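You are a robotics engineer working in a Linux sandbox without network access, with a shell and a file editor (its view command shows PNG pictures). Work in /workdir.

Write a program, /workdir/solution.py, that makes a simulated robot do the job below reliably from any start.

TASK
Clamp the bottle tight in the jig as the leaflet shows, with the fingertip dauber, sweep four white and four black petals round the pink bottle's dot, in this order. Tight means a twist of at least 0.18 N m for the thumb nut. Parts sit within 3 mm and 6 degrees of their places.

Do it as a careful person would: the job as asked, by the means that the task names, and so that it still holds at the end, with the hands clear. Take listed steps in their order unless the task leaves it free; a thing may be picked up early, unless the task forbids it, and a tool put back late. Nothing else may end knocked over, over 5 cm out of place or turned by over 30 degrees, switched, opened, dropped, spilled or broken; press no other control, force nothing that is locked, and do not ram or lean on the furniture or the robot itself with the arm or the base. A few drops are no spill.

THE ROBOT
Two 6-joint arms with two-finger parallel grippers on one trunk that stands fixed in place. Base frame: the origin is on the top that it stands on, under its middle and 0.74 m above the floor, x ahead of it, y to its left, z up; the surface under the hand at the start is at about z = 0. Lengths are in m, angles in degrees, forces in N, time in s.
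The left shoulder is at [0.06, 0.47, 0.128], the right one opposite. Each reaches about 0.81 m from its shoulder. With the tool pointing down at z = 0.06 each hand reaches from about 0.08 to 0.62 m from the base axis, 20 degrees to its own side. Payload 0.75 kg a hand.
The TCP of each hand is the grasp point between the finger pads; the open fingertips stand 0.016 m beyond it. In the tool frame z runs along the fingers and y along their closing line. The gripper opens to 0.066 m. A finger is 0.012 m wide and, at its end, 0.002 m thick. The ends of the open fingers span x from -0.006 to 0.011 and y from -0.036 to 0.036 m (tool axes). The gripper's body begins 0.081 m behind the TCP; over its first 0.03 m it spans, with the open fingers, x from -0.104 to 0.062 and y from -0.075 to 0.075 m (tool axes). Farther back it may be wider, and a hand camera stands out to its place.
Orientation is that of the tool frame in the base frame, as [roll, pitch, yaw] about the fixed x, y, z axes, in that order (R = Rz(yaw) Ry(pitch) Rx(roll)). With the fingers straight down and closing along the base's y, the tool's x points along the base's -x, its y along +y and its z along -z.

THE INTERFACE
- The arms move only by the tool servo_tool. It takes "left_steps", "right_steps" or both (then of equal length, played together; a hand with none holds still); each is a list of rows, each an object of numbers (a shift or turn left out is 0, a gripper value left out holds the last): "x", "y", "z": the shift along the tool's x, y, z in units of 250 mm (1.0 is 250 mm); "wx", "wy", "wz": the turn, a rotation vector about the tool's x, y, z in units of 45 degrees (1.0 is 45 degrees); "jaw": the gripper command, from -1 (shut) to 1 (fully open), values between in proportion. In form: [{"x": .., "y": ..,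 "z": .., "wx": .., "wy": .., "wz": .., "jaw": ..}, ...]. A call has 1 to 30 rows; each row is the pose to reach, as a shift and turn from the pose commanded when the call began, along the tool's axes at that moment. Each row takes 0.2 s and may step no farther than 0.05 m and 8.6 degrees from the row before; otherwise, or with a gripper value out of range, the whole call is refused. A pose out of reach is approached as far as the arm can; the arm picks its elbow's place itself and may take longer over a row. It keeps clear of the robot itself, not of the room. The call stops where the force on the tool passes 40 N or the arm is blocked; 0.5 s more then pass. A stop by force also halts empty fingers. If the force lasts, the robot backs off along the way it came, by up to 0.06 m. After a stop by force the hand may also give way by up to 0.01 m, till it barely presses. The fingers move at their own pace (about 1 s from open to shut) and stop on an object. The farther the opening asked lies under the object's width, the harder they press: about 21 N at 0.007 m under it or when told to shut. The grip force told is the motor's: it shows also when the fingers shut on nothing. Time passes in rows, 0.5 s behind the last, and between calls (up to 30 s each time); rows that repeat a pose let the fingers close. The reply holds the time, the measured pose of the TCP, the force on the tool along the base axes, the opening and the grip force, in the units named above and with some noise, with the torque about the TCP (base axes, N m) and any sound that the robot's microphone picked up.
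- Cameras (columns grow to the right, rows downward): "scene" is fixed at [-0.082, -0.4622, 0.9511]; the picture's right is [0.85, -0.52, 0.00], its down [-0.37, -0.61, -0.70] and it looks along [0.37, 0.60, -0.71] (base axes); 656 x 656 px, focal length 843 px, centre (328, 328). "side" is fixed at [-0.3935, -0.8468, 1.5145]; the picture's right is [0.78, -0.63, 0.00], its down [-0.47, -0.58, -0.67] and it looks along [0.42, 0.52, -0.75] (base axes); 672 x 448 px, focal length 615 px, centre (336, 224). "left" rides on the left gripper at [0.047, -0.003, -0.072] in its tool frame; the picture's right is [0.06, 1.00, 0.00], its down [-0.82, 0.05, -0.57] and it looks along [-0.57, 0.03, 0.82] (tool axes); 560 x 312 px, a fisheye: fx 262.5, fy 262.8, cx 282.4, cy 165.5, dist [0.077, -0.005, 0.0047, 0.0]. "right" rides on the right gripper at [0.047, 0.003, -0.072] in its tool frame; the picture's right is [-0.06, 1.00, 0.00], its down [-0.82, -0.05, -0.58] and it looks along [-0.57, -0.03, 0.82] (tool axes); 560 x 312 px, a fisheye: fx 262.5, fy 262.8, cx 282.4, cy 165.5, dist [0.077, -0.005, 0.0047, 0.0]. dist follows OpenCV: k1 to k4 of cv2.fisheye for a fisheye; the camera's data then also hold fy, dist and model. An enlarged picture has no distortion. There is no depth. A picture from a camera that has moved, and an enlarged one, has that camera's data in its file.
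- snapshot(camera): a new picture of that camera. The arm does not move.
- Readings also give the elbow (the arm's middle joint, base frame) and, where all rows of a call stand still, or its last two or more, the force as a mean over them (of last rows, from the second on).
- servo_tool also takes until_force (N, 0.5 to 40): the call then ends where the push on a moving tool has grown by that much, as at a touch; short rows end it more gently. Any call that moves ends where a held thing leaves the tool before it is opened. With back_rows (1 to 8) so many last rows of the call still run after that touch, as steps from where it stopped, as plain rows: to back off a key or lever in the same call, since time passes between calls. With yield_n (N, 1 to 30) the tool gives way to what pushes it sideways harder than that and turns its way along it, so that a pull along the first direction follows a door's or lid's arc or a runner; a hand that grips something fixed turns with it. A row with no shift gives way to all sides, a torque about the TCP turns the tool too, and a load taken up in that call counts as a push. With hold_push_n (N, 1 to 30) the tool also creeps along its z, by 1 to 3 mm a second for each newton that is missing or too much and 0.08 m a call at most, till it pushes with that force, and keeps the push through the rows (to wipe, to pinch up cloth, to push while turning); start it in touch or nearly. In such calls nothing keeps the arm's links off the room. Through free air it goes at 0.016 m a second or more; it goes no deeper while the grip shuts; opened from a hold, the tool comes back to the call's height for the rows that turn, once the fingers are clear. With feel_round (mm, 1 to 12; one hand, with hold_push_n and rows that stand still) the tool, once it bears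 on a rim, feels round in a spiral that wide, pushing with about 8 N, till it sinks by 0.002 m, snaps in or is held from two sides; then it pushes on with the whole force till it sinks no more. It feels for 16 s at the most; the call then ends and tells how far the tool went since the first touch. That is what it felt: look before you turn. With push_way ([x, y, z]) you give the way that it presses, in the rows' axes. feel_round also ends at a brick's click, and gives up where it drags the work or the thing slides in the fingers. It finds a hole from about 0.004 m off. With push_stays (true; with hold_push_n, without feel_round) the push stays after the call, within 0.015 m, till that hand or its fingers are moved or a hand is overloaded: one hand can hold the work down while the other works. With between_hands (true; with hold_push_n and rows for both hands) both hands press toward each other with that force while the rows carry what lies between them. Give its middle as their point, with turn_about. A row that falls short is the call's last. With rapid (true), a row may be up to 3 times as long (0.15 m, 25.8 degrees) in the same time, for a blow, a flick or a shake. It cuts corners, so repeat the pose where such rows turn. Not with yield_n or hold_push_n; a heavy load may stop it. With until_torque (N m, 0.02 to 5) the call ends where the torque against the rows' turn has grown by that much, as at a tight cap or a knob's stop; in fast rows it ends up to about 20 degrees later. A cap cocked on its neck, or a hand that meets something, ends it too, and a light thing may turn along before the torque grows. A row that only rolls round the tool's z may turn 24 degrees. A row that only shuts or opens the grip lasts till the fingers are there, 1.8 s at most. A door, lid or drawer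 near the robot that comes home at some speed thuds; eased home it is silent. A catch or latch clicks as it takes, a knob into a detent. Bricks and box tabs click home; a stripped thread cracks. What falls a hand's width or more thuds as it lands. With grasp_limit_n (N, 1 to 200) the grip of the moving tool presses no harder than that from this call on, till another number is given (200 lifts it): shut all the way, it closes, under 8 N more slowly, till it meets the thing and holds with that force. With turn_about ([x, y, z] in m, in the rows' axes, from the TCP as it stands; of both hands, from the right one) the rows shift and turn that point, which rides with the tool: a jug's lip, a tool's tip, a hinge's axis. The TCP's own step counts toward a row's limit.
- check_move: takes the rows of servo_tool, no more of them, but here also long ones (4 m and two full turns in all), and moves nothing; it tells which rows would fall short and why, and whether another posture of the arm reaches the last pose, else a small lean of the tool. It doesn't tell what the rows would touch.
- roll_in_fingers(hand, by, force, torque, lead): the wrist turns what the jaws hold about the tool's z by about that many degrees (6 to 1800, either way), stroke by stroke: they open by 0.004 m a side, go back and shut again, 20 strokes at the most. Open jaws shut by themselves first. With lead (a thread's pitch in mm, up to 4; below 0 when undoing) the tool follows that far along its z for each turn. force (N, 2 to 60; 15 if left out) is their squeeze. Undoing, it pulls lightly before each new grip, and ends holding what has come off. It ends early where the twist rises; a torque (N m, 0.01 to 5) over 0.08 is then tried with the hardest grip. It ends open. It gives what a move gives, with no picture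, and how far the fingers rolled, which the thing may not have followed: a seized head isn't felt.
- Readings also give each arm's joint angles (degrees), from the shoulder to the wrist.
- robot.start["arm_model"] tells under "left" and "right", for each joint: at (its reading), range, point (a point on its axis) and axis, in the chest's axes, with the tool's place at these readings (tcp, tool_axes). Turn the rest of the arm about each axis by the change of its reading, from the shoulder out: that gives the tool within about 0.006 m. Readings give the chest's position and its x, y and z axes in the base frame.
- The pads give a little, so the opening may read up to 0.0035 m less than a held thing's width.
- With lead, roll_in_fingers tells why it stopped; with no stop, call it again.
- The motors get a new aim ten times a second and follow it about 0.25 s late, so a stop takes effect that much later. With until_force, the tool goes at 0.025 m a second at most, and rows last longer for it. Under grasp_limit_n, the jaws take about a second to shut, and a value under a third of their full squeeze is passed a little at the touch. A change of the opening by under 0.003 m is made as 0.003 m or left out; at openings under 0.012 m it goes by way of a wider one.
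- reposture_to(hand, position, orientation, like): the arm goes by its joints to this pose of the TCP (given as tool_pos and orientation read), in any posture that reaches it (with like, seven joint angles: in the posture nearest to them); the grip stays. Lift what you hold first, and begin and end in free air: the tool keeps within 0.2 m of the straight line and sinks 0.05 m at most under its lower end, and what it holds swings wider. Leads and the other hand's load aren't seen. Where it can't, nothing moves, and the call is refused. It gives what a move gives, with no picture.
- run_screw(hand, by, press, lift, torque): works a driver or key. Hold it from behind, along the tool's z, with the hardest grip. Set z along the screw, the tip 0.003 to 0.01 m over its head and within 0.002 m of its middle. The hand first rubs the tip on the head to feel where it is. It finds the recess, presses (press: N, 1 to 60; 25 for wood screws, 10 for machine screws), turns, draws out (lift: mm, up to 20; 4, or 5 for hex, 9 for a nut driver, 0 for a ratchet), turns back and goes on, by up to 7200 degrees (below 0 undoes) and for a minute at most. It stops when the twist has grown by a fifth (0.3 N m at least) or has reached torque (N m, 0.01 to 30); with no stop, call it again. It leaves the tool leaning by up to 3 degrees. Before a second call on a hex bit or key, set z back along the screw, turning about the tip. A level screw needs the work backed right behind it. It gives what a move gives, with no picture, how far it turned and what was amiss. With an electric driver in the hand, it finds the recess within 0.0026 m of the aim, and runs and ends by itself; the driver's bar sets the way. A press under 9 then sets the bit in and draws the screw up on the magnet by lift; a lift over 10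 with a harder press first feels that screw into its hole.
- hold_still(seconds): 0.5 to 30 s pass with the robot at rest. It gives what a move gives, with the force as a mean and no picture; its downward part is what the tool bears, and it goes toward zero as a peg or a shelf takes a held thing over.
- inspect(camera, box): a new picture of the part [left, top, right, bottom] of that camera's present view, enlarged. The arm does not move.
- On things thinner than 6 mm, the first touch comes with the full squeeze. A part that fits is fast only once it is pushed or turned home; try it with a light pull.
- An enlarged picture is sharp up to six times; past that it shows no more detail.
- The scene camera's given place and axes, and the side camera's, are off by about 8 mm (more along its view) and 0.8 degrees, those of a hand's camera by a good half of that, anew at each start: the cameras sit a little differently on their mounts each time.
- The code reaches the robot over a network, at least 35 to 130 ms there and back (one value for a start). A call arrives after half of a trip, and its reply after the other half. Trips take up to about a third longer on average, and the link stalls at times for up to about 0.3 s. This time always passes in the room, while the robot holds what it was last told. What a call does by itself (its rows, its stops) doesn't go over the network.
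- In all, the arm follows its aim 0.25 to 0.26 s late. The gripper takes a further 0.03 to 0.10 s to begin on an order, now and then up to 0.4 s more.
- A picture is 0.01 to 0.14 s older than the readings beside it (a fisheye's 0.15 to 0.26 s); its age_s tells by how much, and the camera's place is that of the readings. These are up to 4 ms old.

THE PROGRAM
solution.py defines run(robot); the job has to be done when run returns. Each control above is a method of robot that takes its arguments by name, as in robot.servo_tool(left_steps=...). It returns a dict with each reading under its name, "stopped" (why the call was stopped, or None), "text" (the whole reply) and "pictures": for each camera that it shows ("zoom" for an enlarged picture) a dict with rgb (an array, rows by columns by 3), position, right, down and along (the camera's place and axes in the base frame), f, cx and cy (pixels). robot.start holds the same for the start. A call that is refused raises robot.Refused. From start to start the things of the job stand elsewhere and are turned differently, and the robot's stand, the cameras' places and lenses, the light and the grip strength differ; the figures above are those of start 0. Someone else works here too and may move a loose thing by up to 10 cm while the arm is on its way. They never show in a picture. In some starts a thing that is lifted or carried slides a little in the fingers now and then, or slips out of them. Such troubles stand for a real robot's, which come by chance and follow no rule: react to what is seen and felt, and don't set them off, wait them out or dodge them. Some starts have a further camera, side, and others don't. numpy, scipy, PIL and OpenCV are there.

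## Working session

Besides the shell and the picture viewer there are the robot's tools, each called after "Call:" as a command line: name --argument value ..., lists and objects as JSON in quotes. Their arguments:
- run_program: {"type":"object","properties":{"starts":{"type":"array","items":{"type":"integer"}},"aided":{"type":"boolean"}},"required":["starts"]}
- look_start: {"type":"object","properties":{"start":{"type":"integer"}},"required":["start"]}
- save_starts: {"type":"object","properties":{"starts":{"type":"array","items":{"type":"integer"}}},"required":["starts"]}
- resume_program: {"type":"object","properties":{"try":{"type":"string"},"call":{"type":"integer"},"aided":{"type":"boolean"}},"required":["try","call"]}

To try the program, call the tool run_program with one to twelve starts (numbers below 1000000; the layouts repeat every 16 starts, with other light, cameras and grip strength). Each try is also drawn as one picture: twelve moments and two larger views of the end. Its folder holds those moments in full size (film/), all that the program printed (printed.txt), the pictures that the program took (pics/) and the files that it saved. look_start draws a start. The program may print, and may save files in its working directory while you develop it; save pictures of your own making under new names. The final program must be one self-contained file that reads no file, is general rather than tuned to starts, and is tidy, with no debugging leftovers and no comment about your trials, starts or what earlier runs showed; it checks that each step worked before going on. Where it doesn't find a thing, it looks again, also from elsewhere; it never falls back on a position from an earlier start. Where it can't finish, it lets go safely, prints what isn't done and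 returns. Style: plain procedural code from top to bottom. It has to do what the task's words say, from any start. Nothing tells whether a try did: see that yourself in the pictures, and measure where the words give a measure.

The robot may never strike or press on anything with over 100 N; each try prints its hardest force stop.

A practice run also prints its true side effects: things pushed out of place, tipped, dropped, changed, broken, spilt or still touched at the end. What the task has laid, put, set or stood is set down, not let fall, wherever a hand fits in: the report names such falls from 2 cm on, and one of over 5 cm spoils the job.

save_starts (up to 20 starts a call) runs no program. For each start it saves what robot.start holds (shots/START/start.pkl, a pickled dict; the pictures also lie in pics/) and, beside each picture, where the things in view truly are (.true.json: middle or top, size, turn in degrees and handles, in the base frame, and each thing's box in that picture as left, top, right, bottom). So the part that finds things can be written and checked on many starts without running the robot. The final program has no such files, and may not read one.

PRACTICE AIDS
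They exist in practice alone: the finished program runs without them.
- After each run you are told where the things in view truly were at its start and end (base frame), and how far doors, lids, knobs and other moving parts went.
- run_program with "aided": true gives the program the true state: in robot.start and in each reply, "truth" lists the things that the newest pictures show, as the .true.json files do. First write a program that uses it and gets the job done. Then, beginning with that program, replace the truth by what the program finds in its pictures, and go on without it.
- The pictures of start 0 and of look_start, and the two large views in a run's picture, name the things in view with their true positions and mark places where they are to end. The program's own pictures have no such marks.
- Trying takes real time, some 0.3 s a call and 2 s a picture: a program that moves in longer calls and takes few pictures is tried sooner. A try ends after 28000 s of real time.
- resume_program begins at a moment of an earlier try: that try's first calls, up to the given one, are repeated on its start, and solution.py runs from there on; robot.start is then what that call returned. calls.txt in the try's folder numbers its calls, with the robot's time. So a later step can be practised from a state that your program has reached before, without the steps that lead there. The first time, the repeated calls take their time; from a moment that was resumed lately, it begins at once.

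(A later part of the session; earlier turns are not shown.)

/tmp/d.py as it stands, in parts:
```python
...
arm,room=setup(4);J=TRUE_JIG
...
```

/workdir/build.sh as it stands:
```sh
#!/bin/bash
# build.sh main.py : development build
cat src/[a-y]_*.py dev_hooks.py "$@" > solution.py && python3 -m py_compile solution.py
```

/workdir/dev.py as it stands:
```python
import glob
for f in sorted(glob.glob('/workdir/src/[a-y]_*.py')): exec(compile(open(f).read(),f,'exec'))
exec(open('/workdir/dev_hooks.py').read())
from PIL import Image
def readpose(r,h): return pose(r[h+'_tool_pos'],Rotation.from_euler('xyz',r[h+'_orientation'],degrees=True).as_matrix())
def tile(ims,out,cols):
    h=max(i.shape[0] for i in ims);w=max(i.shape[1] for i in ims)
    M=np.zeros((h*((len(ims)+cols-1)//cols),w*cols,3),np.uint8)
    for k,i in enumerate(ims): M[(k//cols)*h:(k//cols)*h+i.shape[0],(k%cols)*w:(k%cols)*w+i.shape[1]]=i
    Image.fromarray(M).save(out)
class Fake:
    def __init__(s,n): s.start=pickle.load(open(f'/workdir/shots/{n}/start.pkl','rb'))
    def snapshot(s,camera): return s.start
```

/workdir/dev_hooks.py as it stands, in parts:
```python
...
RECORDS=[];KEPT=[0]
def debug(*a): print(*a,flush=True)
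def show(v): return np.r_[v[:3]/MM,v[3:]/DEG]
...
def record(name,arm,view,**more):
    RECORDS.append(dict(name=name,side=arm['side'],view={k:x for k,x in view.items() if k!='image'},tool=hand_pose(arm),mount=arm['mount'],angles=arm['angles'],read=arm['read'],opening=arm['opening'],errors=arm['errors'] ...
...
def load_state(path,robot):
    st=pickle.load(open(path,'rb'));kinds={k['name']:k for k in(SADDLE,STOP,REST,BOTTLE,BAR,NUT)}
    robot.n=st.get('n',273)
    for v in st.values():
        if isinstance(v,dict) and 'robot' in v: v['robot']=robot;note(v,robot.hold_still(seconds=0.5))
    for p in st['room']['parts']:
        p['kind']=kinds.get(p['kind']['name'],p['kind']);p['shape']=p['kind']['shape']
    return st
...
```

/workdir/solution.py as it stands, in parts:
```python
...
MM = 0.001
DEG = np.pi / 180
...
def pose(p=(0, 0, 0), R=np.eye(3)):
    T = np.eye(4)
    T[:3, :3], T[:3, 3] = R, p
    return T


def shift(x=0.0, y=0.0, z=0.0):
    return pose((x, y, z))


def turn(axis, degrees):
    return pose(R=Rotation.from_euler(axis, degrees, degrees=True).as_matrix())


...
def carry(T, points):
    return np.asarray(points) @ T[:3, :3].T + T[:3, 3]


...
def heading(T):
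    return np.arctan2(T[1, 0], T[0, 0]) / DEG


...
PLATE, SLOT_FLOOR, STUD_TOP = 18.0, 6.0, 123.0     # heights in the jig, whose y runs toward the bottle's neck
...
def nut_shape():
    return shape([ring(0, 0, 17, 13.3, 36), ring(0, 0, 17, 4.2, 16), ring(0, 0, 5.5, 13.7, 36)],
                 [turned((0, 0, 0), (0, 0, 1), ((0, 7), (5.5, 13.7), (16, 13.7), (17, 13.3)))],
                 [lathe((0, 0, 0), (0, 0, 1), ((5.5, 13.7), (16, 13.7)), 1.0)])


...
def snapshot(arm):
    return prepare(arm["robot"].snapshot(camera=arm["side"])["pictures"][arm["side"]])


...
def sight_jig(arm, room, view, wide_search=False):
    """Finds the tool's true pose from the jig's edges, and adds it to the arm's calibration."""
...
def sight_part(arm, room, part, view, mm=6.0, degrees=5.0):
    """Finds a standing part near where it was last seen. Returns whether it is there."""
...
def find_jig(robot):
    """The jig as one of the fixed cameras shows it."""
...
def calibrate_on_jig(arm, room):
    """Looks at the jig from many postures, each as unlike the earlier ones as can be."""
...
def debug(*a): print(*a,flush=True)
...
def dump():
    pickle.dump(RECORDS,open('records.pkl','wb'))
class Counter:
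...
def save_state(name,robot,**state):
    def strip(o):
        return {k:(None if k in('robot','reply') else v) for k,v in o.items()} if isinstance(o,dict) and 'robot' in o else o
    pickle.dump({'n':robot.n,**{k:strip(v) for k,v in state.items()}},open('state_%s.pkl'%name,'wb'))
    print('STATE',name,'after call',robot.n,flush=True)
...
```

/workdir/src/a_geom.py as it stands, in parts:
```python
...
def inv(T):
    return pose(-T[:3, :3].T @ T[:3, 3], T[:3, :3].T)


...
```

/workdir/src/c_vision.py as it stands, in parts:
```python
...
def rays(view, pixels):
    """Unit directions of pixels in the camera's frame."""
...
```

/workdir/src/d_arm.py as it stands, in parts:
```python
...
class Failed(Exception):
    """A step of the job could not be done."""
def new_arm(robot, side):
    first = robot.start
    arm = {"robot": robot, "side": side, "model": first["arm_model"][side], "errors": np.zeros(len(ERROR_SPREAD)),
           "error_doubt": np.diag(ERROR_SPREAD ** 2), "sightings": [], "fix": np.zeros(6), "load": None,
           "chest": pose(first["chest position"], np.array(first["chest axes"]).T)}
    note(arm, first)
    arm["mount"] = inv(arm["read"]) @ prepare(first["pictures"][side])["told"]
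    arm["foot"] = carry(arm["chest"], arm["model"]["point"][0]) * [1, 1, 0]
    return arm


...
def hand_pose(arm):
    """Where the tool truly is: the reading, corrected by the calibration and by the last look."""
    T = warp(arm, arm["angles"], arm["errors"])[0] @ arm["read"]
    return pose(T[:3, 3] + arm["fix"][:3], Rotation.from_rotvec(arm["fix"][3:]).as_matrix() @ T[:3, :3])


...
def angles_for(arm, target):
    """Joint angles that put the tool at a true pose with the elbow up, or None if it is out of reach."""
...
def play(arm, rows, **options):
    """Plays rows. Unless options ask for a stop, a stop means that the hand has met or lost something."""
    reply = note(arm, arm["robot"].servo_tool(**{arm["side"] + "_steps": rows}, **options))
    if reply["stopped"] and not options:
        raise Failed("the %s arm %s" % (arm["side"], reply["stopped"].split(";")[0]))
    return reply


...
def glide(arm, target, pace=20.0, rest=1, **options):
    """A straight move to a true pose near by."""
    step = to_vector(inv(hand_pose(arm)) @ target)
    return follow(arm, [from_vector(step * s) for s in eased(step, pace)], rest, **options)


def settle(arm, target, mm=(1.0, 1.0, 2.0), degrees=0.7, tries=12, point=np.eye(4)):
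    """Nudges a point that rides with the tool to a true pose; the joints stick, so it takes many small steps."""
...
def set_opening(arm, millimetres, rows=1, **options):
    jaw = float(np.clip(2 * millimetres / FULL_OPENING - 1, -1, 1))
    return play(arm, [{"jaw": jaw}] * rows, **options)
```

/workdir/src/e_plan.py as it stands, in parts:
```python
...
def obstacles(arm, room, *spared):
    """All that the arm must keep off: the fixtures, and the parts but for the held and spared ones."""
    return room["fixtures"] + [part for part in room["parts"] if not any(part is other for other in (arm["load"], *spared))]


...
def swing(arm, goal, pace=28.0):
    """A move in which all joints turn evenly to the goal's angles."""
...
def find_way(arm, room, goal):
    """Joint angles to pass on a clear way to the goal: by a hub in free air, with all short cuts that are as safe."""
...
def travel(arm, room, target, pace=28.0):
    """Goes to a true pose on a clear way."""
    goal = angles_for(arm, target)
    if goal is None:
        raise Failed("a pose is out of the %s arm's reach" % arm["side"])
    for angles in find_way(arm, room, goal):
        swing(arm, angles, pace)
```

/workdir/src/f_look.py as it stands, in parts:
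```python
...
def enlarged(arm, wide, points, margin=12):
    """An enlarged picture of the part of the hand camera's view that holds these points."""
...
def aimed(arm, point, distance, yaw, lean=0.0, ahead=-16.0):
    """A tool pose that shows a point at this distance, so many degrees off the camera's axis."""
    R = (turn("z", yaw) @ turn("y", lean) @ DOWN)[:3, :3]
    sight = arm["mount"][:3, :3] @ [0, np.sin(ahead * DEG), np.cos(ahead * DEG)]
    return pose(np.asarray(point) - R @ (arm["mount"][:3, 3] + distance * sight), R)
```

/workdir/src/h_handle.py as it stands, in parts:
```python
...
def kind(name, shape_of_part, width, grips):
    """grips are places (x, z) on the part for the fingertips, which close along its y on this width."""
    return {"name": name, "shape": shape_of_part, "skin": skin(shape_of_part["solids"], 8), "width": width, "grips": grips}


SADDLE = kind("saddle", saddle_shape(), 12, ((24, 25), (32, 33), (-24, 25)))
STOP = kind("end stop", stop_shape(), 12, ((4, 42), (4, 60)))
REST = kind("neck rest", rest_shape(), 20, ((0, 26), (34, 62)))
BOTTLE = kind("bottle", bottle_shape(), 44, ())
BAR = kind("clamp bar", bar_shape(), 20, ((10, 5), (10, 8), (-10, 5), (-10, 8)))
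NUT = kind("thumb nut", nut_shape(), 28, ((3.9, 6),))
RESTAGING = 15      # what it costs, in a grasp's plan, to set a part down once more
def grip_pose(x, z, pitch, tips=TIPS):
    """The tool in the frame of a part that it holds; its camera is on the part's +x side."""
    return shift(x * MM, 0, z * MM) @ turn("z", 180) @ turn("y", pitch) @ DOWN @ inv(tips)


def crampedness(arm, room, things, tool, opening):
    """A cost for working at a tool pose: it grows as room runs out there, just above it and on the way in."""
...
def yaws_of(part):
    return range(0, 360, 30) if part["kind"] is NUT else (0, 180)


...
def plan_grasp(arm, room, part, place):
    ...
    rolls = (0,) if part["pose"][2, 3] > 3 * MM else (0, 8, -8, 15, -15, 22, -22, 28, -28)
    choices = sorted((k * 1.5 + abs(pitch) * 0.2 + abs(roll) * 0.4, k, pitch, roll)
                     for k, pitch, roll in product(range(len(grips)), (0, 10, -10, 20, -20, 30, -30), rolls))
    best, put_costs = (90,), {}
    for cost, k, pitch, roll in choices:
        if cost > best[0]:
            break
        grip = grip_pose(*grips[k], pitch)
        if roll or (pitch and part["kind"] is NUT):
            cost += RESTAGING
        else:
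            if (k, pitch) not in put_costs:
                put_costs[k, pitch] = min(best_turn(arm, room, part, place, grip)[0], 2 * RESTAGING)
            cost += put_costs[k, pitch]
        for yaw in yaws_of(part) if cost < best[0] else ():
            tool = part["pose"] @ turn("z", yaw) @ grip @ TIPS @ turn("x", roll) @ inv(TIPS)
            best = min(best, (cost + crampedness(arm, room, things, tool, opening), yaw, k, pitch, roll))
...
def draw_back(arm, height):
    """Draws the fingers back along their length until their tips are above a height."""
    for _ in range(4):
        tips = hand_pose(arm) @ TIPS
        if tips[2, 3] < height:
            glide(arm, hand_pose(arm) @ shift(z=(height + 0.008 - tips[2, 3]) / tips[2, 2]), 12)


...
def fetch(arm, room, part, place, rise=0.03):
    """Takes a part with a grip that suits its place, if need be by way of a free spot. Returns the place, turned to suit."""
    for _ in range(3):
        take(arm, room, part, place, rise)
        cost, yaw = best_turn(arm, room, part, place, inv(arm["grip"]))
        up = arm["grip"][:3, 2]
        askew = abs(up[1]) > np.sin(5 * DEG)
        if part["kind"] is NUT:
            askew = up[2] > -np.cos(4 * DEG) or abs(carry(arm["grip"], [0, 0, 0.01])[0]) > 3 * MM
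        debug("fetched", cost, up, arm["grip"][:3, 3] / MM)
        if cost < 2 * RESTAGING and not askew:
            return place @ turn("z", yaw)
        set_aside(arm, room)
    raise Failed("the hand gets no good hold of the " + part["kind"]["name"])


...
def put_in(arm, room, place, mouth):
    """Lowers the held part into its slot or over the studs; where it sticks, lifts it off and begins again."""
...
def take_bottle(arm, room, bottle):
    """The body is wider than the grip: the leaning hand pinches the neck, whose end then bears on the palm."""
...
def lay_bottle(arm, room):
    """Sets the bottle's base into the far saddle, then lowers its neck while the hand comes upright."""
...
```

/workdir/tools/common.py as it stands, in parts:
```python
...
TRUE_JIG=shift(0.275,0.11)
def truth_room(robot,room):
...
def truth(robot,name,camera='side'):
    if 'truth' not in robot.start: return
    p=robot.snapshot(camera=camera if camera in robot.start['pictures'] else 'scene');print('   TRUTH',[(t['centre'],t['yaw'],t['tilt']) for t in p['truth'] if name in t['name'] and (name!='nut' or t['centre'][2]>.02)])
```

```bash
cd /workdir; cat > src/i_nuts.py <<'EOF'

# ---------------------------------------------------------------- the thumb nuts

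WRIST_END = 160.0      # degrees either way; the last joint's angle falls as the tool turns clockwise
NUT_SEAT = 106.0
TIGHT, FIRM = 0.25, 0.32      # twists as read, in N m: the wrist's own friction adds about 0.05 to the nut's


def roll(arm, degrees, **options):
    """Turns the tool about its own axis, clockwise as seen from behind."""
    count = int(np.ceil(abs(degrees) / 23))
    return play(arm, [{"wz": float(degrees * k / count / 45)} for k in range(1, count + 1)], **options)


def twist(arm):
    return -arm["read"][:3, 2] @ arm["reply"][arm["side"] + "_moment"]


def over_nut(arm, nut, off_axis=0.0):
    """The upright tool, turned as it is now, with its fingertips beside a nut's rim."""
    turned_nut = pose(nut["pose"][:3, 3]) @ turn("z", heading(hand_pose(arm)))
    return turned_nut @ grip_pose(3.9 - off_axis, 5.5, 0)


def regrip(arm, room, nut, wrist, off_axis=0.0):
    """Opens the fingers round a nut on its stud, turns the wrist back to this angle and takes hold again."""
    set_opening(arm, 42, 2)
    settle(arm, over_nut(arm, nut), (2, 2, 2), 1.5)
    roll(arm, arm["angles"][5] - wrist)
    height = nut["pose"][2, 3]
    if not sight_part(arm, room, nut, snapshot(arm), 2, 0):
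        raise Failed("the thumb nut is not seen on its stud")
    nut["pose"][2, 3] = (2 * height + nut["pose"][2, 3]) / 3
    settle(arm, over_nut(arm, nut, off_axis), (1, 1, 1.2), 1.0)
    set_opening(arm, 0, 2)
    if not 23 < arm["opening"] < 31:
        raise Failed("the fingers missed the thumb nut")


def come_to_nut(arm, room, nut):
    set_opening(arm, 42, 2)
    tool = min((nut["pose"] @ turn("z", yaw) @ grip_pose(3.9, 5.5, 0) for yaw in yaws_of(nut)),
               key=lambda T: crampedness(arm, room, obstacles(arm, room, nut), T, 42))
    travel(arm, room, shift(z=0.04) @ tool)
    view = snapshot(arm)
    sight_jig(arm, room, view)
    if not sight_part(arm, room, nut, view, 2, 0):
        raise Failed("the thumb nut is not seen on its stud")
    settle(arm, shift(z=0.02) @ over_nut(arm, nut), (1.5, 1.5, 4), 1.0)
    glide(arm, over_nut(arm, nut), 8)


def run_down(arm, room, nut):
    """Turns a nut down its stud, stroke by stroke, until it bears on the clamp bar."""
    for _ in range(14):
        regrip(arm, room, nut, WRIST_END)
        stopped = roll(arm, arm["angles"][5] + WRIST_END, hold_push_n=3, until_torque=0.08)["stopped"]
        lower = nut["pose"][2, 3] - 1.25 * MM * (WRIST_END - arm["angles"][5]) / 360
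        nut["pose"][2, 3] = max(lower, (NUT_SEAT - 0.5) * MM)
        debug("stroke to", arm["angles"][5], stopped, lower / MM, arm["reply"]["t"]);truth(arm["robot"], "nut")
        if stopped and lower < (NUT_SEAT + 3) * MM:
            return
    raise Failed("a thumb nut does not run down its stud")


def tighten(arm, room, nut):
    """Turns a nut on in small steps until the twist is firm, or is tight and the fingers give."""
    for attempt in range(4):
        regrip(arm, room, nut, float(np.clip(arm["angles"][5], -90, WRIST_END)), 2.5)
        twists = [0.0]
        while len(twists) < 12 and np.mean(twists[-2:]) < FIRM:
            roll(arm, 3 if twists[-1] > 0.12 else 5)
            twists.append(twist(arm))
        debug("twists", np.array(twists));truth(arm["robot"], "nut")
        if np.convolve(twists, [0.5, 0.5]).max() >= (TIGHT if attempt else FIRM):
            return
    raise Failed("a thumb nut does not get tight")


def leave_nut(arm):
    set_opening(arm, 42, 2)
    draw_back(arm, (STUD_TOP + 25) * MM)
EOF
python3 - <<'EOF'
p='/workdir/src/h_handle.py';s=open(p).read()
s=s.replace('''if roll or (pitch and part["kind"] is NUT):''','if roll:')
s=s.replace('''        up = arm["grip"][:3, 2]
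        askew = abs(up[1]) > np.sin(5 * DEG)
        if part["kind"] is NUT:
            askew = up[2] > -np.cos(4 * DEG) or abs(carry(arm["grip"], [0, 0, 0.01])[0]) > 3 * MM
        debug("fetched", cost, up, arm["grip"][:3, 3] / MM)
        if cost < 2 * RESTAGING and not askew:
''','''        debug("fetched", cost, arm["grip"][:3, 2], arm["grip"][:3, 3] / MM)
        if cost < 2 * RESTAGING and abs(arm["grip"][1, 2]) < np.sin(5 * DEG):
''')
s=s.replace('''NUT = kind("thumb nut", nut_shape(), 28, ((3.9, 6),))''','''NUT = kind("thumb nut", nut_shape(), 28, ((1, 6),))''')
open(p,'w').write(s)
p='/workdir/src/d_arm.py';s=open(p).read()
s=s.replace('''    arm["foot"] =''','''    arm["home"] = arm["angles"]
    arm["foot"] =''');open(p,'w').write(s)
p='/workdir/src/e_plan.py';s=open(p).read()
s+='''

def go_home(arm, room):
    for angles in find_way(arm, room, arm["home"]):
        swing(arm, angles)
''';open(p,'w').write(s)
EOF
cat > /tmp/x5.py <<'EOF'
def run(robot):
    robot=Counter(robot)
    left,right=new_arm(robot,'left'),new_arm(robot,'right')
    jig=find_jig(robot)
    room=dict(jig=jig,fixtures=[jig],parts=[],walls=[])
    def save(n): print('=====',n,left['reply']['t']);save_state(n,robot,left=left,right=right,room=room)
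    try:
        calibrate_on_jig(right,room);go_home(right,room)
        calibrate_on_jig(left,room)
        truth_room(robot,room)
        J=jig['pose']
        for k,x,y,z,mouth in((SADDLE,0,-105,6,12),(SADDLE,0,-15,6,12),(STOP,0,-154,6,12),(STOP,0,154,6,12),(REST,0,90,18,105),(BOTTLE,0,0,0,0),(BAR,0,90,92,31),(NUT,-36,90,113,10),(NUT,36,90,113,10)):
            save(k['name'].split()[-1]+str(y+x))
            part=[p for p in room['parts'] if p['kind'] is k and 'done' not in p][0]
            if k is BOTTLE:
                take_bottle(left,room,part);lay_bottle(left,room)
            else:
                place=fetch(left,room,part,J@shift(x*MM,y*MM,z*MM))
                put_in(left,room,place,mouth)
            part['done']=1
            if k is NUT:
                come_to_nut(left,room,part);run_down(left,room,part);tighten(left,room,part);leave_nut(left)
        part=[p for p in room['parts'] if p['kind'] is NUT][0]
        come_to_nut(left,room,part);tighten(left,room,part);leave_nut(left)
        go_home(left,room)
        save('paint')
    except Failed as e: print('FAILED',e)
    finally: dump()
    print('.\n'*4000)
EOF
./build.sh tools/common.py /tmp/x5.py; sed -i "s/    print('.\\\\n'\*4000)//" /tmp/x5.py; ./build.sh tools/common.py /tmp/x5.py; tail -3 solution.py
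```

```text
    except Failed as e: print('FAILED',e)
    finally: dump()
```

```bash
cd /workdir; python3 - <<'EOF'
p='dev_hooks.py';s=open(p).read()
s=s.replace("def debug(*a): print(*a,flush=True)","""import builtins,os
def print(*a,flush=True):
    if os.getcwd()=='/workdir': return builtins.print(*a,flush=True)
    with open('log.txt','a') as f: builtins.print(*a,file=f)
def debug(*a): print(*a)""")
open(p,'w').write(s)
EOF
cat > last.sh <<'EOF'
#!/bin/bash
# last.sh [n | dir]: log of the n-th last run
if [ -d "runs/$1" ] && [ -n "$1" ]; then D=runs/$1/; else D=$(ls -d runs/*/ | tail -${1:-1} | head -1); fi; echo $D $(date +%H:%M)
awk '/^   \[k/{printf " %s",$1;next}{printf "\n%s",$0}' ${D}log.txt | sed 's/  */ /g; s/stopped in row [0-9]* (\w* hand): //; s/; the commanded pose is now the measured one//' | cut -c1-170; echo; cat ${D}printed.txt | tail -20
EOF
./build.sh tools/common.py /tmp/x5.py
```

```text
(no output)
```

Call:
run_program --starts '[0,1]' --aided true

```text
start 0: the program ran to its end; ended at 989 s after 612 calls; force stops 0; side effects: none; picture: runs/023_start0/film.png
truly, at the start (base frame, m): bottle saddle middle [0.499, 0.213, 0.023], turned 6.0 degrees; end stop middle [0.43, 0.485, 0.043], turned -90.0 degrees; bottle saddle middle [0.304, 0.399, 0.023], turned 152.0 degrees; end stop middle [0.43, 0.385, 0.043], turned -90.0 degrees; neck rest middle [0.177, 0.31, 0.037], turned -140.0 degrees; clamp bar middle [0.203, 0.471, 0.007], turned 158.0 degrees; pink bottle middle [0.43, 0.1, 0.04], turned 0.0 degrees; thumb nut middle [0.361, 0.246, 0.009], turned -58.0 degrees; thumb nut middle [0.463, 0.581, 0.009], turned -14.0 degrees; fingertip dauber middle [0.432, -0.125, 0.05], turned -90.0 degrees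; drying rack middle [0.28, -0.285, 0.014], turned -90.0 degrees; resin palette middle [0.445, -0.273, 0.008], turned 82.0 degrees; drying rack leaflet middle [0.624, -0.335, 0.133], turned -90.0 degrees
truly, at the end (base frame, m): bottle saddle middle [0.275, 0.005, 0.029], turned 90.0 degrees; end stop middle [0.275, -0.045, 0.045], turned -90.0 degrees; bottle saddle middle [0.275, 0.095, 0.029], turned 90.0 degrees; end stop middle [0.275, 0.264, 0.045], turned -90.0 degrees; neck rest middle [0.274, 0.2, 0.055], turned -91.0 degrees; clamp bar middle [0.276, 0.2, 0.099], turned 90.0 degrees; pink bottle middle [0.275, 0.112, 0.073], turned 0.0 degrees; thumb nut middle [0.239, 0.2, 0.115], turned -119.0 degrees; thumb nut middle [0.311, 0.2, 0.115], turned 12.0 degrees; fingertip dauber middle [0.432, -0.125, 0.05], turned -90.0 degrees; drying rack middle [0.28, -0.285, 0.014], turned -90.0 degrees; resin palette middle [0.445, -0.273, 0.008], turned 82.0 degrees; drying rack leaflet middle [0.624, -0.335, 0.133], turned -90.0 degrees

start 1: the program ran to its end; ended at 627 s after 350 calls; force stops 0; side effects: none; picture: runs/023_start1/film.png
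truly, at the start (base frame, m): bottle saddle middle [0.369, 0.304, 0.023], turned 68.0 degrees; end stop middle [0.43, 0.485, 0.043], turned -90.0 degrees; bottle saddle middle [0.31, 0.461, 0.023], turned -38.0 degrees; end stop middle [0.43, 0.385, 0.043], turned -90.0 degrees; neck rest middle [0.462, 0.56, 0.037], turned -70.0 degrees; clamp bar middle [0.126, 0.354, 0.007], turned 116.0 degrees; pink bottle middle [0.43, 0.1, 0.04], turned 0.0 degrees; thumb nut middle [0.347, 0.161, 0.009], turned 160.0 degrees; thumb nut middle [0.326, 0.555, 0.009], turned -57.0 degrees; fingertip dauber middle [0.432, -0.125, 0.05], turned -90.0 degrees; drying rack middle [0.28, -0.285, 0.014], turned -90.0 degrees; resin palette middle [0.461, -0.279, 0.008], turned 85.0 degrees; drying rack leaflet middle [0.624, -0.335, 0.133], turned -90.0 degrees
truly, at the end (base frame, m): bottle saddle middle [0.275, 0.005, 0.029], turned 90.0 degrees; end stop middle [0.275, -0.045, 0.045], turned -90.0 degrees; bottle saddle middle [0.275, 0.095, 0.029], turned -90.0 degrees; end stop middle [0.275, 0.264, 0.045], turned -90.0 degrees; neck rest middle [0.275, 0.2, 0.055], turned 91.0 degrees; clamp bar middle [0.162, 0.32, 0.007], turned 113.0 degrees; pink bottle middle [0.275, 0.106, 0.073], turned 0.0 degrees; thumb nut middle [0.347, 0.161, 0.009], turned 160.0 degrees; thumb nut middle [0.326, 0.555, 0.009], turned -57.0 degrees; fingertip dauber middle [0.432, -0.125, 0.05], turned -90.0 degrees; drying rack middle [0.28, -0.285, 0.014], turned -90.0 degrees; resin palette middle [0.461, -0.279, 0.008], turned 85.0 degrees; drying rack leaflet middle [0.624, -0.335, 0.133], turned -90.0 degrees
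```

```bash
cd /workdir; ls runs | tail -2; for k in 2 1; do ./last.sh $k | grep -E "=====|FAILED|twists|seen|errors|runs/|Error|aside"; done
```

```text
023_start0
023_start1
runs/023_start0/ 20:11
errors [ 1.53 0.38 0.72 -4.8 0.97 -2.73 0. -0.22 0.14 0.08 8.93 5.39 0.37]
errors [-1.28 0.58 -0.69 3.01 -1.03 -1.04 -0.07 -0.03 -0.69 0.07 -4.61 3.67 -0.41]
===== saddle-105 125.6
seen [-1.24 0.74 -0.46 0.73 -0.12 -0.11]
===== saddle-15 193.4
seen [-0.31 -0.25 0.22 1.3 0.01 -0.06]
===== stop-154 251.2
seen [ 1.07 0.79 1.85 0.04 -1.67 -0.43]
===== stop154 329.6
seen [ 1.21 0.34 0.54 0.22 -1.9 -0.11]
===== rest90 379.8
seen [-0.28 -0.18 0.87 0.4 0.09 0.06]
===== bottle0 434.8
===== bar90 490.4
set aside at [ 9.33 280.57 0. -0. 0. 160.71]
seen [ 0.78 0.2 0.73 -0.62 -0.93 0.16]
===== nut54 589.0
seen [-0.82 0.29 0.06 0.18 3.22 -0.21]
twists [0. 0.39 0.44]
===== nut126 767.0
seen [ 0.03 -0.29 2.7 0.02 0.21 -4.26]
twists [0. 0.23 0.3 0.37]
twists [0. 0.25 0.39 0.49]
===== paint 988.6
runs/023_start1/ 20:11
errors [-0.95 -0.07 -0.22 -0.57 2.65 -1.99 0.02 0.03 0.01 -0.34 19.99 -6.13 0.71]
errors [ 0.98 -0.18 0.38 0.51 0. -1.53 -0.04 -0.03 0.09 -0.38 32.38 -6.23 0.24]
===== saddle-105 125.9
seen [-0.53 0.53 0.08 -1.24 0.23 -0.17]
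===== saddle-15 187.4
seen [-6.1 7.38 12.65 0.78 -0.06 -0.5 ]
seen [-0.97 0.7 6.14 0.52 7.76 -0.06]
seen [-0.31 0.94 -0.16 0.65 0.12 -0.1 ]
===== stop-154 312.1
seen [ 1.72 1.55 1.63 1.17 -1.64 -1.06]
===== stop154 389.2
seen [ 0.97 0.83 1.26 0.07 -1.49 -0.27]
===== rest90 432.7
set aside at [ 8.79 312.37 -0. -0. 0. 168.2 ]
seen [-0.17 -0.28 0.18 -0.12 -0.16 0.27]
===== bottle0 532.3
===== bar90 593.8
FAILED the clamp bar is not where it was
```

```bash
cd /workdir; ./last.sh 023_start1 | sed -n '/= saddle-15/,/= stop-154/p;/= bottle0/,$p' | cut -c1-130;  ./last.sh 023_start0 | grep -E "STATE paint|stroke"
```

```text
===== saddle-15 187.4
STATE saddle-15 after call 83
grasp [ 1.24 180. 0. 0. 0. ]
way with 1 vias; gaps [20. 20. 20.]
saddle match 1.00 of 277 [-1.32 1.12 -0.01 0.1 -0.1 0.14] [k012]
saddle match 0.93 of 277 [ 0.04 0.31 -0.14 -0.08 -0.03 0.03] [k013]
settled [-0.04 -0.99 -1.44 0.12 -0.14 -0.08]
closed 10.9 20.5
load match 0.97 of 223 [-1.21 0.83 2.16 -0.49 0.08 0.22] [k014]
load match 0.96 of 223 [-0.07 0.13 0.15 0.12 0.29 -0.01] [k015]
fetched 0.6371903421798799 [ 0. -0.01 -1. ] [-21.24 0.09 39.68]
way with 1 vias; gaps [20. 20. 20.]
load match 0.95 of 220 [ 0.28 0.17 0.25 0.17 -0.01 0.18] [k016]
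jig match 0.96 of 442 [-0.1 -0.14 0.38 0.14 0.01 0.13] [k017]
lined up True [-0.98 0.81 18.41 0.09 0.15 -0.09]
load match 0.95 of 219 [ 0.33 0.15 0.61 0.12 -0.05 0.1 ] [k018]
jig match 0.97 of 392 [ 0.04 0.32 -0.14 0.05 0.07 -0.03] [k019]
lined up False [ 0.48 0.68 14.26 -0.14 -0.17 -0.16]
 push: None 255.2 [-0.84 0.3 8.45]
felt [-6.47 7.64 11.27 1.17 0.16 -0.55]
 push: None 258.8 [-3.65 5.11 9.22]
load match 0.95 of 228 [ 0.29 -0.5 1.52 -0.45 -0.25 -0.15] [k020]
jig match 0.93 of 378 [ 0.31 0.07 0.14 -0.05 -0.03 -0.01] [k021]
seen [-6.1 7.38 12.65 0.78 -0.06 -0.5 ]
load match 0.90 of 227 [ 0.19 0.11 0.14 -0.01 -0.53 0.02] [k022]
jig match 0.93 of 402 [-0.1 0.02 -0.08 0. -0.04 0.05] [k023]
lined up True [-0.96 0.6 19.28 -0.15 0.02 -0.13]
load match 0.94 of 226 [-0.03 0.06 -0.02 0.08 0.02 0.01] [k024]
jig match 0.99 of 403 [-0.23 -0.11 0.05 0.04 0.11 -0.02] [k025]
lined up True [ 0.24 0.56 15.38 0.15 0.24 0.01]
 push: it sank and bears again, or is held from two sides 274.9 [-0.8 0.92 7.41]
felt [1.22 0.7 2.55 0.54 0.65 0.03]
 push: None 276.5 [-0.55 0.29 10.1 ]
load match 0.95 of 195 [-2.43 -0.08 3.57 -0.23 6.98 -0.12] [k026]
jig match 0.96 of 357 [ 0.28 0.01 -0.05 0.01 -0.02 0.01] [k027]
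seen [-0.97 0.7 6.14 0.52 7.76 -0.06]
load match 0.95 of 228 [-0.18 0.47 -0.03 0.9 0.37 0.58] [k028]
jig match 0.97 of 386 [-0.14 -0.15 -0.1 -0.05 -0.06 -0.04] [k029]
lined up True [ 0.58 0.57 18.61 0.08 0.27 -0.14]
load match 0.90 of 231 [-0.18 -0.14 -0.08 -0.2 0.1 -0.16] [k030]
jig match 0.89 of 397 [ 0.02 0.14 0.12 0.14 -0.11 0.08] [k031]
lined up False [ 1.73 -1.54 14.22 -0.66 -0.25 0.24]
 push: it sank and bears again, or is held from two sides 304.3 [ 1.72 -1.57 7.2 ]
felt [-0.23 0.16 0.5 1.01 0.81 0.47]
 push: None 305.9 [0.14 0.59 9.54]
load match 0.91 of 188 [-0.05 -0.25 -0.54 -0.55 -0.8 -0.55] [k032]
jig match 0.91 of 362 [ 0.24 -0.19 0.19 -0.1 0. -0.07] [k033]
seen [-0.31 0.94 -0.16 0.65 0.12 -0.1 ]
saddle match 0.94 of 197 [ 0.23 0.79 -0.32 0.05 0.17 -0.1 ] [k034]
===== stop-154 312.1
===== bottle0 532.3
STATE bottle0 after call 297
way with 1 vias; gaps [20. 20. 20.]
jig match 0.98 of 217 [-0.5 0.95 0.87 -0.14 -0.42 0.11]
bottle match 1.00 of 221 [-0.68 0.33 1.5 0. 0.3 -0.07] [k073]
jig match 0.97 of 177 [ 0.26 0.28 0.15 0. 0.08 -0.12]
bottle match 0.99 of 162 [ 0.34 -0.23 -0.49 0. -0.17 0.04] [k074]
closed 50.7 [155.11 -9.66 41.01 0.11 0.11 -90.03]
lifted 49.599999999999994
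load match 0.93 of 127 [ 0.34 0.37 1.27 0. -2.79 1.08] [k075]
held 49.599999999999994 -29.870833178742974 [ 0.34 0.37 1.27 0. -2.79 1.08]
load match 0.99 of 126 [ 0.14 0.15 0.46 0. -0.25 0.08] [k076]
jig match 0.91 of 85 [-0.6 -0.02 -0.27 -0.03 -0.08 0.09] [k077]
over [-3.52 -0.01 10.4 0.3 -0.17 0.29] 49.599999999999994 -30.016125144459654
 TRUTH [([0.275, 0.11, 0.122], 0.0, 69)]
load match 0.96 of 115 [ 3.28 -0.06 -1.11 -0. 0.17 -0.46] [k078]
jig match 0.82 of 85 [-0.14 -0.23 -0.59 0.02 0.02 -0.13] [k079]
low [ 1.41 0.89 0.13 -1.12 -0.33 -0.46] 47.6 -33.29899746976198
 TRUTH [([0.276, 0.107, 0.087], 0.0, 82)]
 TRUTH [([0.275, 0.108, 0.084], 0.0, 83)]
down [ 3.34 0.9 13.14 1.27 -1.15 -1.09] 47.300000000000004
 TRUTH [([0.276, 0.106, 0.08], -1.0, 86)]
 push: None 588.2 [-0.46 1.07 2.43]
pushed [ 3.54 1.15 8.03 1.37 -1.25 -1.07] 47.300000000000004
 TRUTH [([0.276, 0.105, 0.076], -1.0, 88)]
jig match 0.93 of 181 [ 0.45 -0.09 -0.49 -0.05 0.05 0. ]
bottle match 0.97 of 115 [ 3.05 -0.34 1.75 -0. 0.27 -0.01] [k080]
 TRUTH [([0.275, 0.106, 0.073], 0.0, 89)]
===== bar90 593.8
STATE bar90 after call 342
grasp [ 31.44 180. 1. 0. 22. ]
way with 1 vias; gaps [20. 20. 20.]
clamp bar match 0.94 of 254 [ 1.12 1.29 -1.17 0.32 -0.35 0.21] [k081]
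clamp bar match 0.07 of 254 [-0.21 1.85 2.27 -0.04 0.02 -0.17] [k082]
FAILED the clamp bar is not where it was

stroke to -159.2 None 111.78583110337134 667.8
stroke to -159.4 None 110.86449630035611 683.4
stroke to -159.7 None 109.89011647729633 696.0
stroke to -159.6 None 108.76198530792628 712.5
stroke to -159.5 None 107.76998208499974 725.7
stroke to -159.7 None 106.71519878286658 740.5
stroke to -80.1 the torque grew by the amount asked 105.81561891371834 754.8
stroke to -159.9 None 111.93453211232622 857.0
stroke to -159.3 None 111.03907717478687 868.5
stroke to -159.5 None 110.00460842573293 885.7
stroke to -159.5 None 109.0041950252064 899.9
stroke to -159.3 None 107.88742960938187 919.5
stroke to -159.4 None 106.86178304689993 932.9
stroke to -92.7 the torque grew by the amount asked 105.9877343567356 948.3
STATE paint after call 612
```

View /workdir/runs/023_start0/film.png

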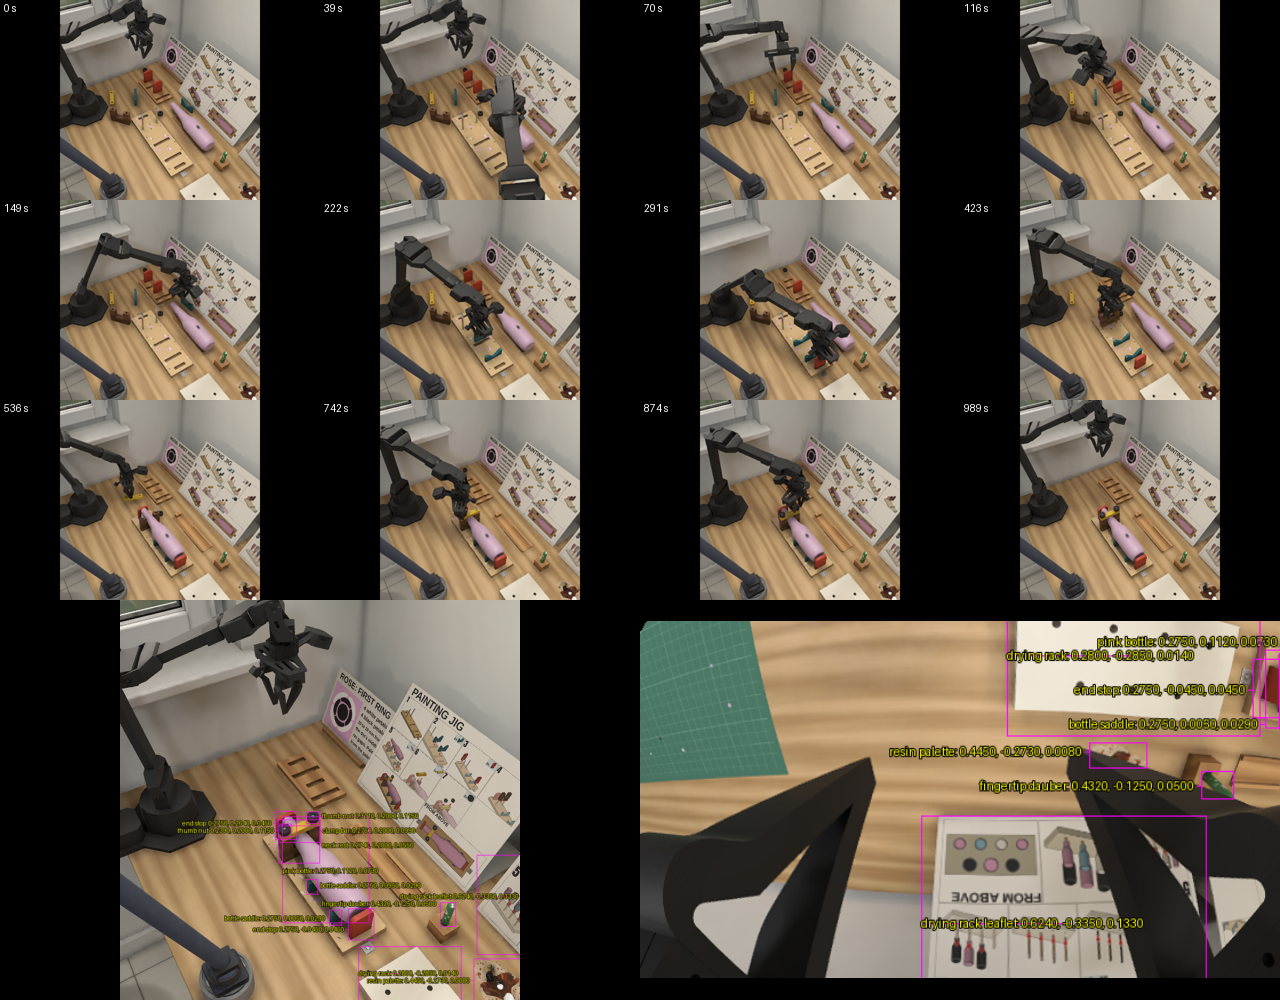

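```bash
cd /workdir; cat > /tmp/x8.py <<'EOF'
def run(robot):
    robot=Counter(robot)
    st=load_state('/workdir/runs/023_start0/state_paint.pkl',robot);arm,room=st['right'],st['room'];J=room['jig']['pose'];F=J@inv(TRUE_JIG)
    try:
        for name,p,d,yaw,lean in(('dauber',(.432,-.125,.05),.2,20,-10),('dauber',(.432,-.125,.05),.2,-130,25),('palette',(.445,-.273,.016),.17,25,10),('palette',(.445,-.273,.016),.2,-100,10),('dot',(.275,.055,.108),.18,-110,30),('dot',(.275,.055,.108),.2,68,-20)):
            p=carry(F,p);T=aimed(arm,p,d,yaw,lean)
            if angles_for(arm,T) is None: print('unreach',name,yaw);continue
            travel(arm,room,T);v=snapshot(arm);record(name,arm,v)
            z=enlarged(arm,v,np.array([p+.05,p-.05]),0);record(name+'z',arm,z)
            print(name,T[:3,3],arm['angles'])
    except Failed as e: print('FAILED',e)
    finally: dump()
EOF
./build.sh tools/common.py /tmp/x8.py
```

```text
(no output)
```

Call:
resume_program --try "023_start0" --call 612 --aided true

```text
start 0: the program ran to its end; ended at 1021 s after 17 calls; force stops 0; side effects: none; picture: runs/024_start0/film.png
truly, at the start (base frame, m): bottle saddle middle [0.499, 0.213, 0.023], turned 6.0 degrees; end stop middle [0.43, 0.485, 0.043], turned -90.0 degrees; bottle saddle middle [0.304, 0.399, 0.023], turned 152.0 degrees; end stop middle [0.43, 0.385, 0.043], turned -90.0 degrees; neck rest middle [0.177, 0.31, 0.037], turned -140.0 degrees; clamp bar middle [0.203, 0.471, 0.007], turned 158.0 degrees; pink bottle middle [0.43, 0.1, 0.04], turned 0.0 degrees; thumb nut middle [0.361, 0.246, 0.009], turned -58.0 degrees; thumb nut middle [0.463, 0.581, 0.009], turned -14.0 degrees; fingertip dauber middle [0.432, -0.125, 0.05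], turned -90.0 degrees; drying rack middle [0.28, -0.285, 0.014], turned -90.0 degrees; resin palette middle [0.445, -0.273, 0.008], turned 82.0 degrees; drying rack leaflet middle [0.624, -0.335, 0.133], turned -90.0 degrees
truly, at the end (base frame, m): bottle saddle middle [0.275, 0.005, 0.029], turned 90.0 degrees; end stop middle [0.275, -0.045, 0.045], turned -90.0 degrees; bottle saddle middle [0.275, 0.095, 0.029], turned 90.0 degrees; end stop middle [0.275, 0.264, 0.045], turned -90.0 degrees; neck rest middle [0.274, 0.2, 0.055], turned -91.0 degrees; clamp bar middle [0.276, 0.2, 0.099], turned 90.0 degrees; pink bottle middle [0.275, 0.112, 0.073], turned 0.0 degrees; thumb nut middle [0.239, 0.2, 0.115], turned -119.0 degrees; thumb nut middle [0.311, 0.2, 0.115], turned 12.0 degrees; fingertip dauber middle [0.432, -0.125, 0.05], turned -90.0 degrees; drying rack middle [0.28, -0.285, 0.014], turned -90.0 degrees; resin palette middle [0.445, -0.273, 0.008], turned 82.0 degrees; jig leaflet middle [0.629, 0.128, 0.133], turned -89.0 degrees
```

```bash
cd /workdir; ./last.sh; ls runs/024_start0/pics/*.png | tail -14
```

```text
runs/024_start0/ 20:31

dauber [ 0.4 -0.13 0.16] [45.4 16.1 82.3 -0.5 72.3 30.8]
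dauber [ 0.42 -0.15 0.16] [ 38.7 8. 96.9 10.4 49.8 169.9]
way with 0 vias; gaps [20. 14.91]
palette [ 0.46 -0.26 0.1 ] [25.4 23.1 80.7 5.8 83.9 4.7]
way with 0 vias; gaps [19.91 20. ]
palette [ 0.45 -0.27 0.13] [ 20.8 13.2 92.4 13.8 68.9 122. ]
unreach dot -110
dot [0.25 0.01 0.21] [67.7 14.5 76.1 3. 68.3 4.8]

runs/024_start0/pics/667_right.png
runs/024_start0/pics/668_zoom.png
runs/024_start0/pics/670_right.png
runs/024_start0/pics/671_zoom.png
runs/024_start0/pics/673_right.png
runs/024_start0/pics/674_zoom.png
runs/024_start0/pics/676_right.png
runs/024_start0/pics/677_zoom.png
runs/024_start0/pics/680_right.png
runs/024_start0/pics/681_zoom.png
```

```bash
cd /workdir; python3 -c "
from PIL import Image
import glob
f=sorted(glob.glob('runs/024_start0/pics/*zoom.png'))[-5:]
print([Image.open(x).size for x in f])
M=Image.new('RGB',(1500,1000))
for k,x in enumerate(f): M.paste(Image.open(x).resize((500,500)),(k%3*500,k//3*500))
M.paste(Image.open('runs/024_start0/pics/680_right.png').resize((500,279)),(1000,500))
M.save('/tmp/m.png')"
```

```text
[(560, 560), (560, 560), (560, 560), (560, 560), (560, 560)]
```

View /tmp/m.png

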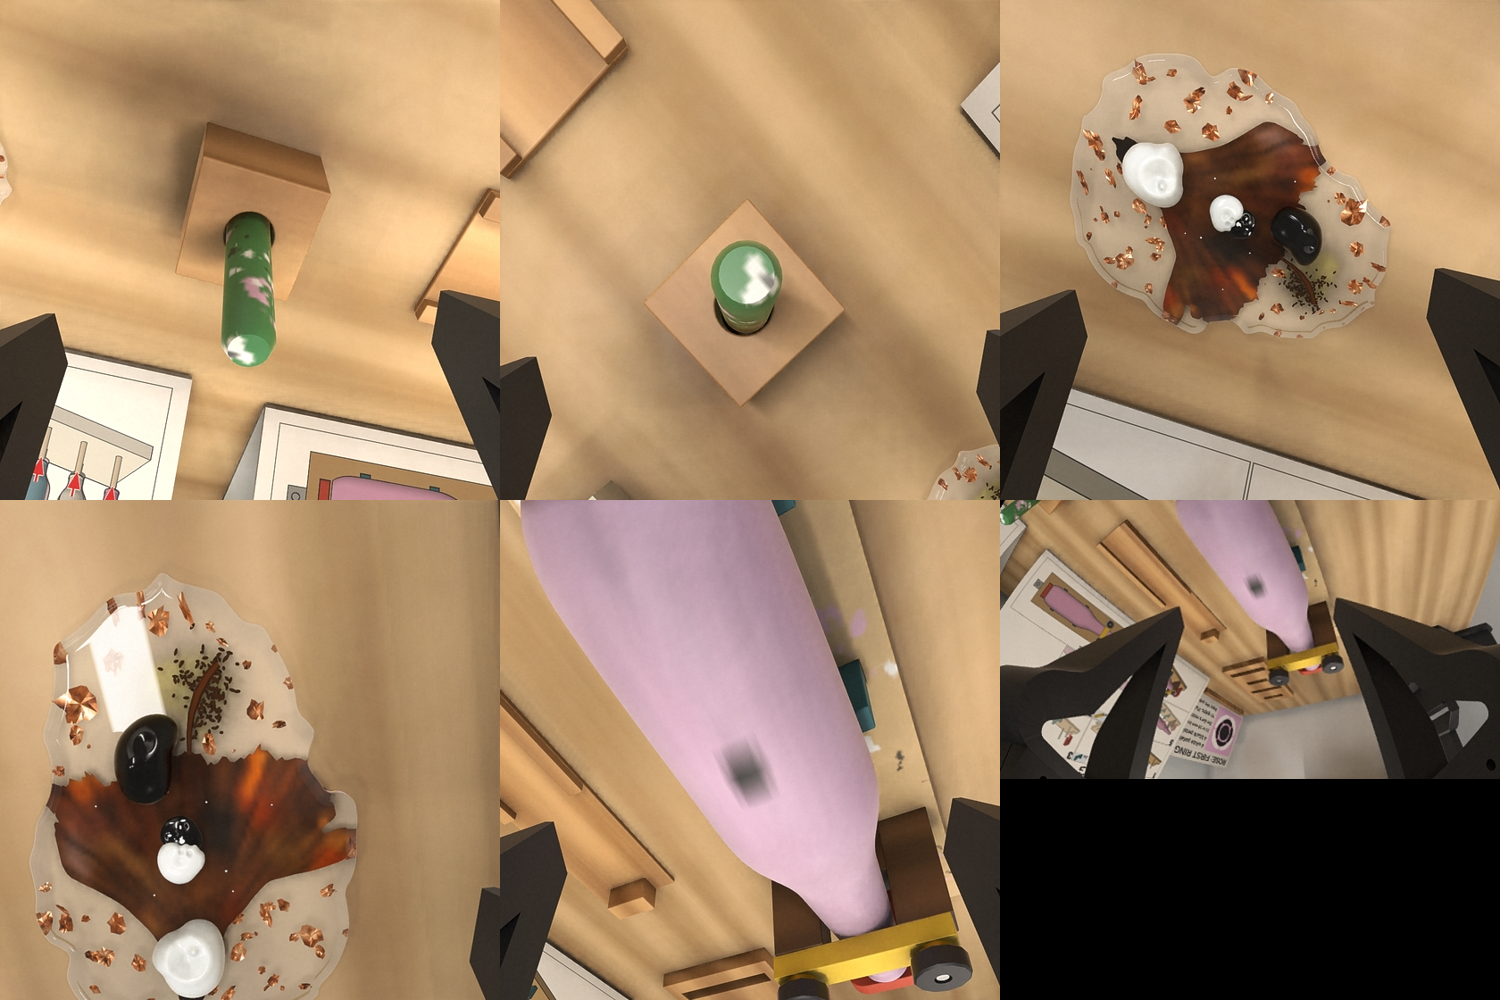

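```bash
cd /workdir; cat > /tmp/t.py <<'EOF'
exec(open('/workdir/dev.py').read())
R=pickle.load(open('runs/024_start0/records.pkl','rb'));st=pickle.load(open('runs/023_start0/state_paint.pkl','rb'));J=st['room']['jig']['pose'];F=TRUE=shift(.275,.11)@inv(J)
Z=[r for r in R if r['name'].endswith('z')]
def ray(r,px):
    v=r['view'];cam=F@r['tool']@r['mount'];return cam[:3,3],cam[:3,:3]@rays(v,np.array(px)*560/500)
def tri(*L):
    A=sum(np.eye(3)-np.outer(d,d) for o,d in L);b=sum((np.eye(3)-np.outer(d,d))@o for o,d in L);p=np.linalg.solve(A,b)
    return p/MM,[round(np.linalg.norm(np.cross(p-o,d))/MM,1) for o,d in L]
print([ (r['view']['f'],r['view']['cx'],r['view']['cy']) for r in Z])
for n,a,b in(('W',(153,174),(188,458)),('w',(226,213),(181,361)),('b',(243,224),(181,330)),('B',(297,235),(145,259))):
    print(n,tri(ray(Z[2],a),ray(Z[3],b)))
for n,a,b in(('W1',(123,170),(183,458)),):pass
for z in(8,12,16):
  for k,L in((2,((153,174),(124,174),(183,174),(297,235),(290,206),(304,264),(272,235),(322,235))),(3,((188,458),(153,458),(224,458),(145,259),(150,214),(140,304),(115,259),(175,259)))):
    P=[]
    for px in L:
        o,d=ray(Z[k],px);P.append((o+d*(z*MM-o[2])/d[2])[:2]/MM)
    print(z,k,P[0],P[3],'W dia %.1f B %.1f x %.1f'%(np.linalg.norm(P[1]-P[2]),np.linalg.norm(P[4]-P[5]),np.linalg.norm(P[6]-P[7])))
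print('dauber top',tri(ray(Z[0],(248,343)),ray(Z[1],(246,277))))
o,d=ray(Z[4],(247,273));print('dot',(o+d*(.1088-o[2])/d[2])/MM)
EOF
python3 /tmp/t.py
python3 - <<'EOF'
import json,glob
from PIL import Image
ims=[]
for n in range(16):
    for f in sorted(glob.glob(f'/workdir/shots/{n}/pics/*.true.json')):
        d=json.load(open(f));d=d if isinstance(d,list) else d.get('things',d.get('truth'))
        t=[t for t in d if 'palette' in t['name']]
        if t and ('side' in f or 'right' in f):
            b=t[0]['box'];print(n,f.split('_')[-1][:5],t[0]['centre'],t[0]['yaw'],t[0]['size'],b)
            if b[2]-b[0]>35 and b[3]-b[1]>25: ims.append(Image.open(f.replace('.true.json','.png')).crop((b[0]-5,b[1]-5,b[0]+95,b[1]+70)).resize((300,225),Image.LANCZOS))
M=Image.new('RGB',(1500,225*((len(ims)+4)//5)))
for k,i in enumerate(ims):M.paste(i,(k%5*300,k//5*225))
M.save('/tmp/m.png')
EOF
```

```text
[(623.3, 259.9, 464.8), (728.2, 272.7, 532.5), (581.1, 269.5, 430.6), (863.0, 216.6, 627.2), (644.5, 265.5, 477.9)]
W (array([ 437.18, -303.93,    7.62]), [np.float64(0.9), np.float64(0.9)])
w (array([ 440.91, -278.16,    5.58]), [np.float64(0.1), np.float64(0.1)])
b (array([ 442.61, -271.21,    2.38]), [np.float64(0.2), np.float64(0.2)])
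B (array([ 438.65, -252.56,    6.26]), [np.float64(0.5), np.float64(0.5)])
8 2 [ 437.69 -304.59] [ 438.76 -253.21] W dia 19.2 B 20.1 x 17.0
8 3 [ 436.69 -303.08] [ 438.49 -252.1 ] W dia 19.1 B 20.5 x 14.5
12 2 [ 437.21 -304.09] [ 438.25 -253.85] W dia 18.7 B 19.7 x 16.6
12 3 [ 437.14 -301.83] [ 438.91 -251.87] W dia 18.7 B 20.1 x 14.2
16 2 [ 436.72 -303.59] [ 437.74 -254.48] W dia 18.3 B 19.2 x 16.3
16 3 [ 437.6  -300.57] [ 439.33 -251.65] W dia 18.3 B 19.7 x 13.9
dauber top (array([ 432.7 , -124.74,   91.92]), [np.float64(0.2), np.float64(0.2)])
dot [274.56  56.24 108.8 ]
0 right [0.445, -0.273, 0.008] 82.0 [0.117, 0.086, 0.016] [395, 106, 448, 130]
0 side. [0.445, -0.273, 0.008] 82.0 [0.117, 0.086, 0.016] [417, 303, 452, 335]
1 right [0.461, -0.279, 0.008] 85.0 [0.117, 0.086, 0.016] [363, 138, 371, 158]Traceback (most recent call last):
  File "<stdin>", line 9, in <module>
KeyError: 'box'
```

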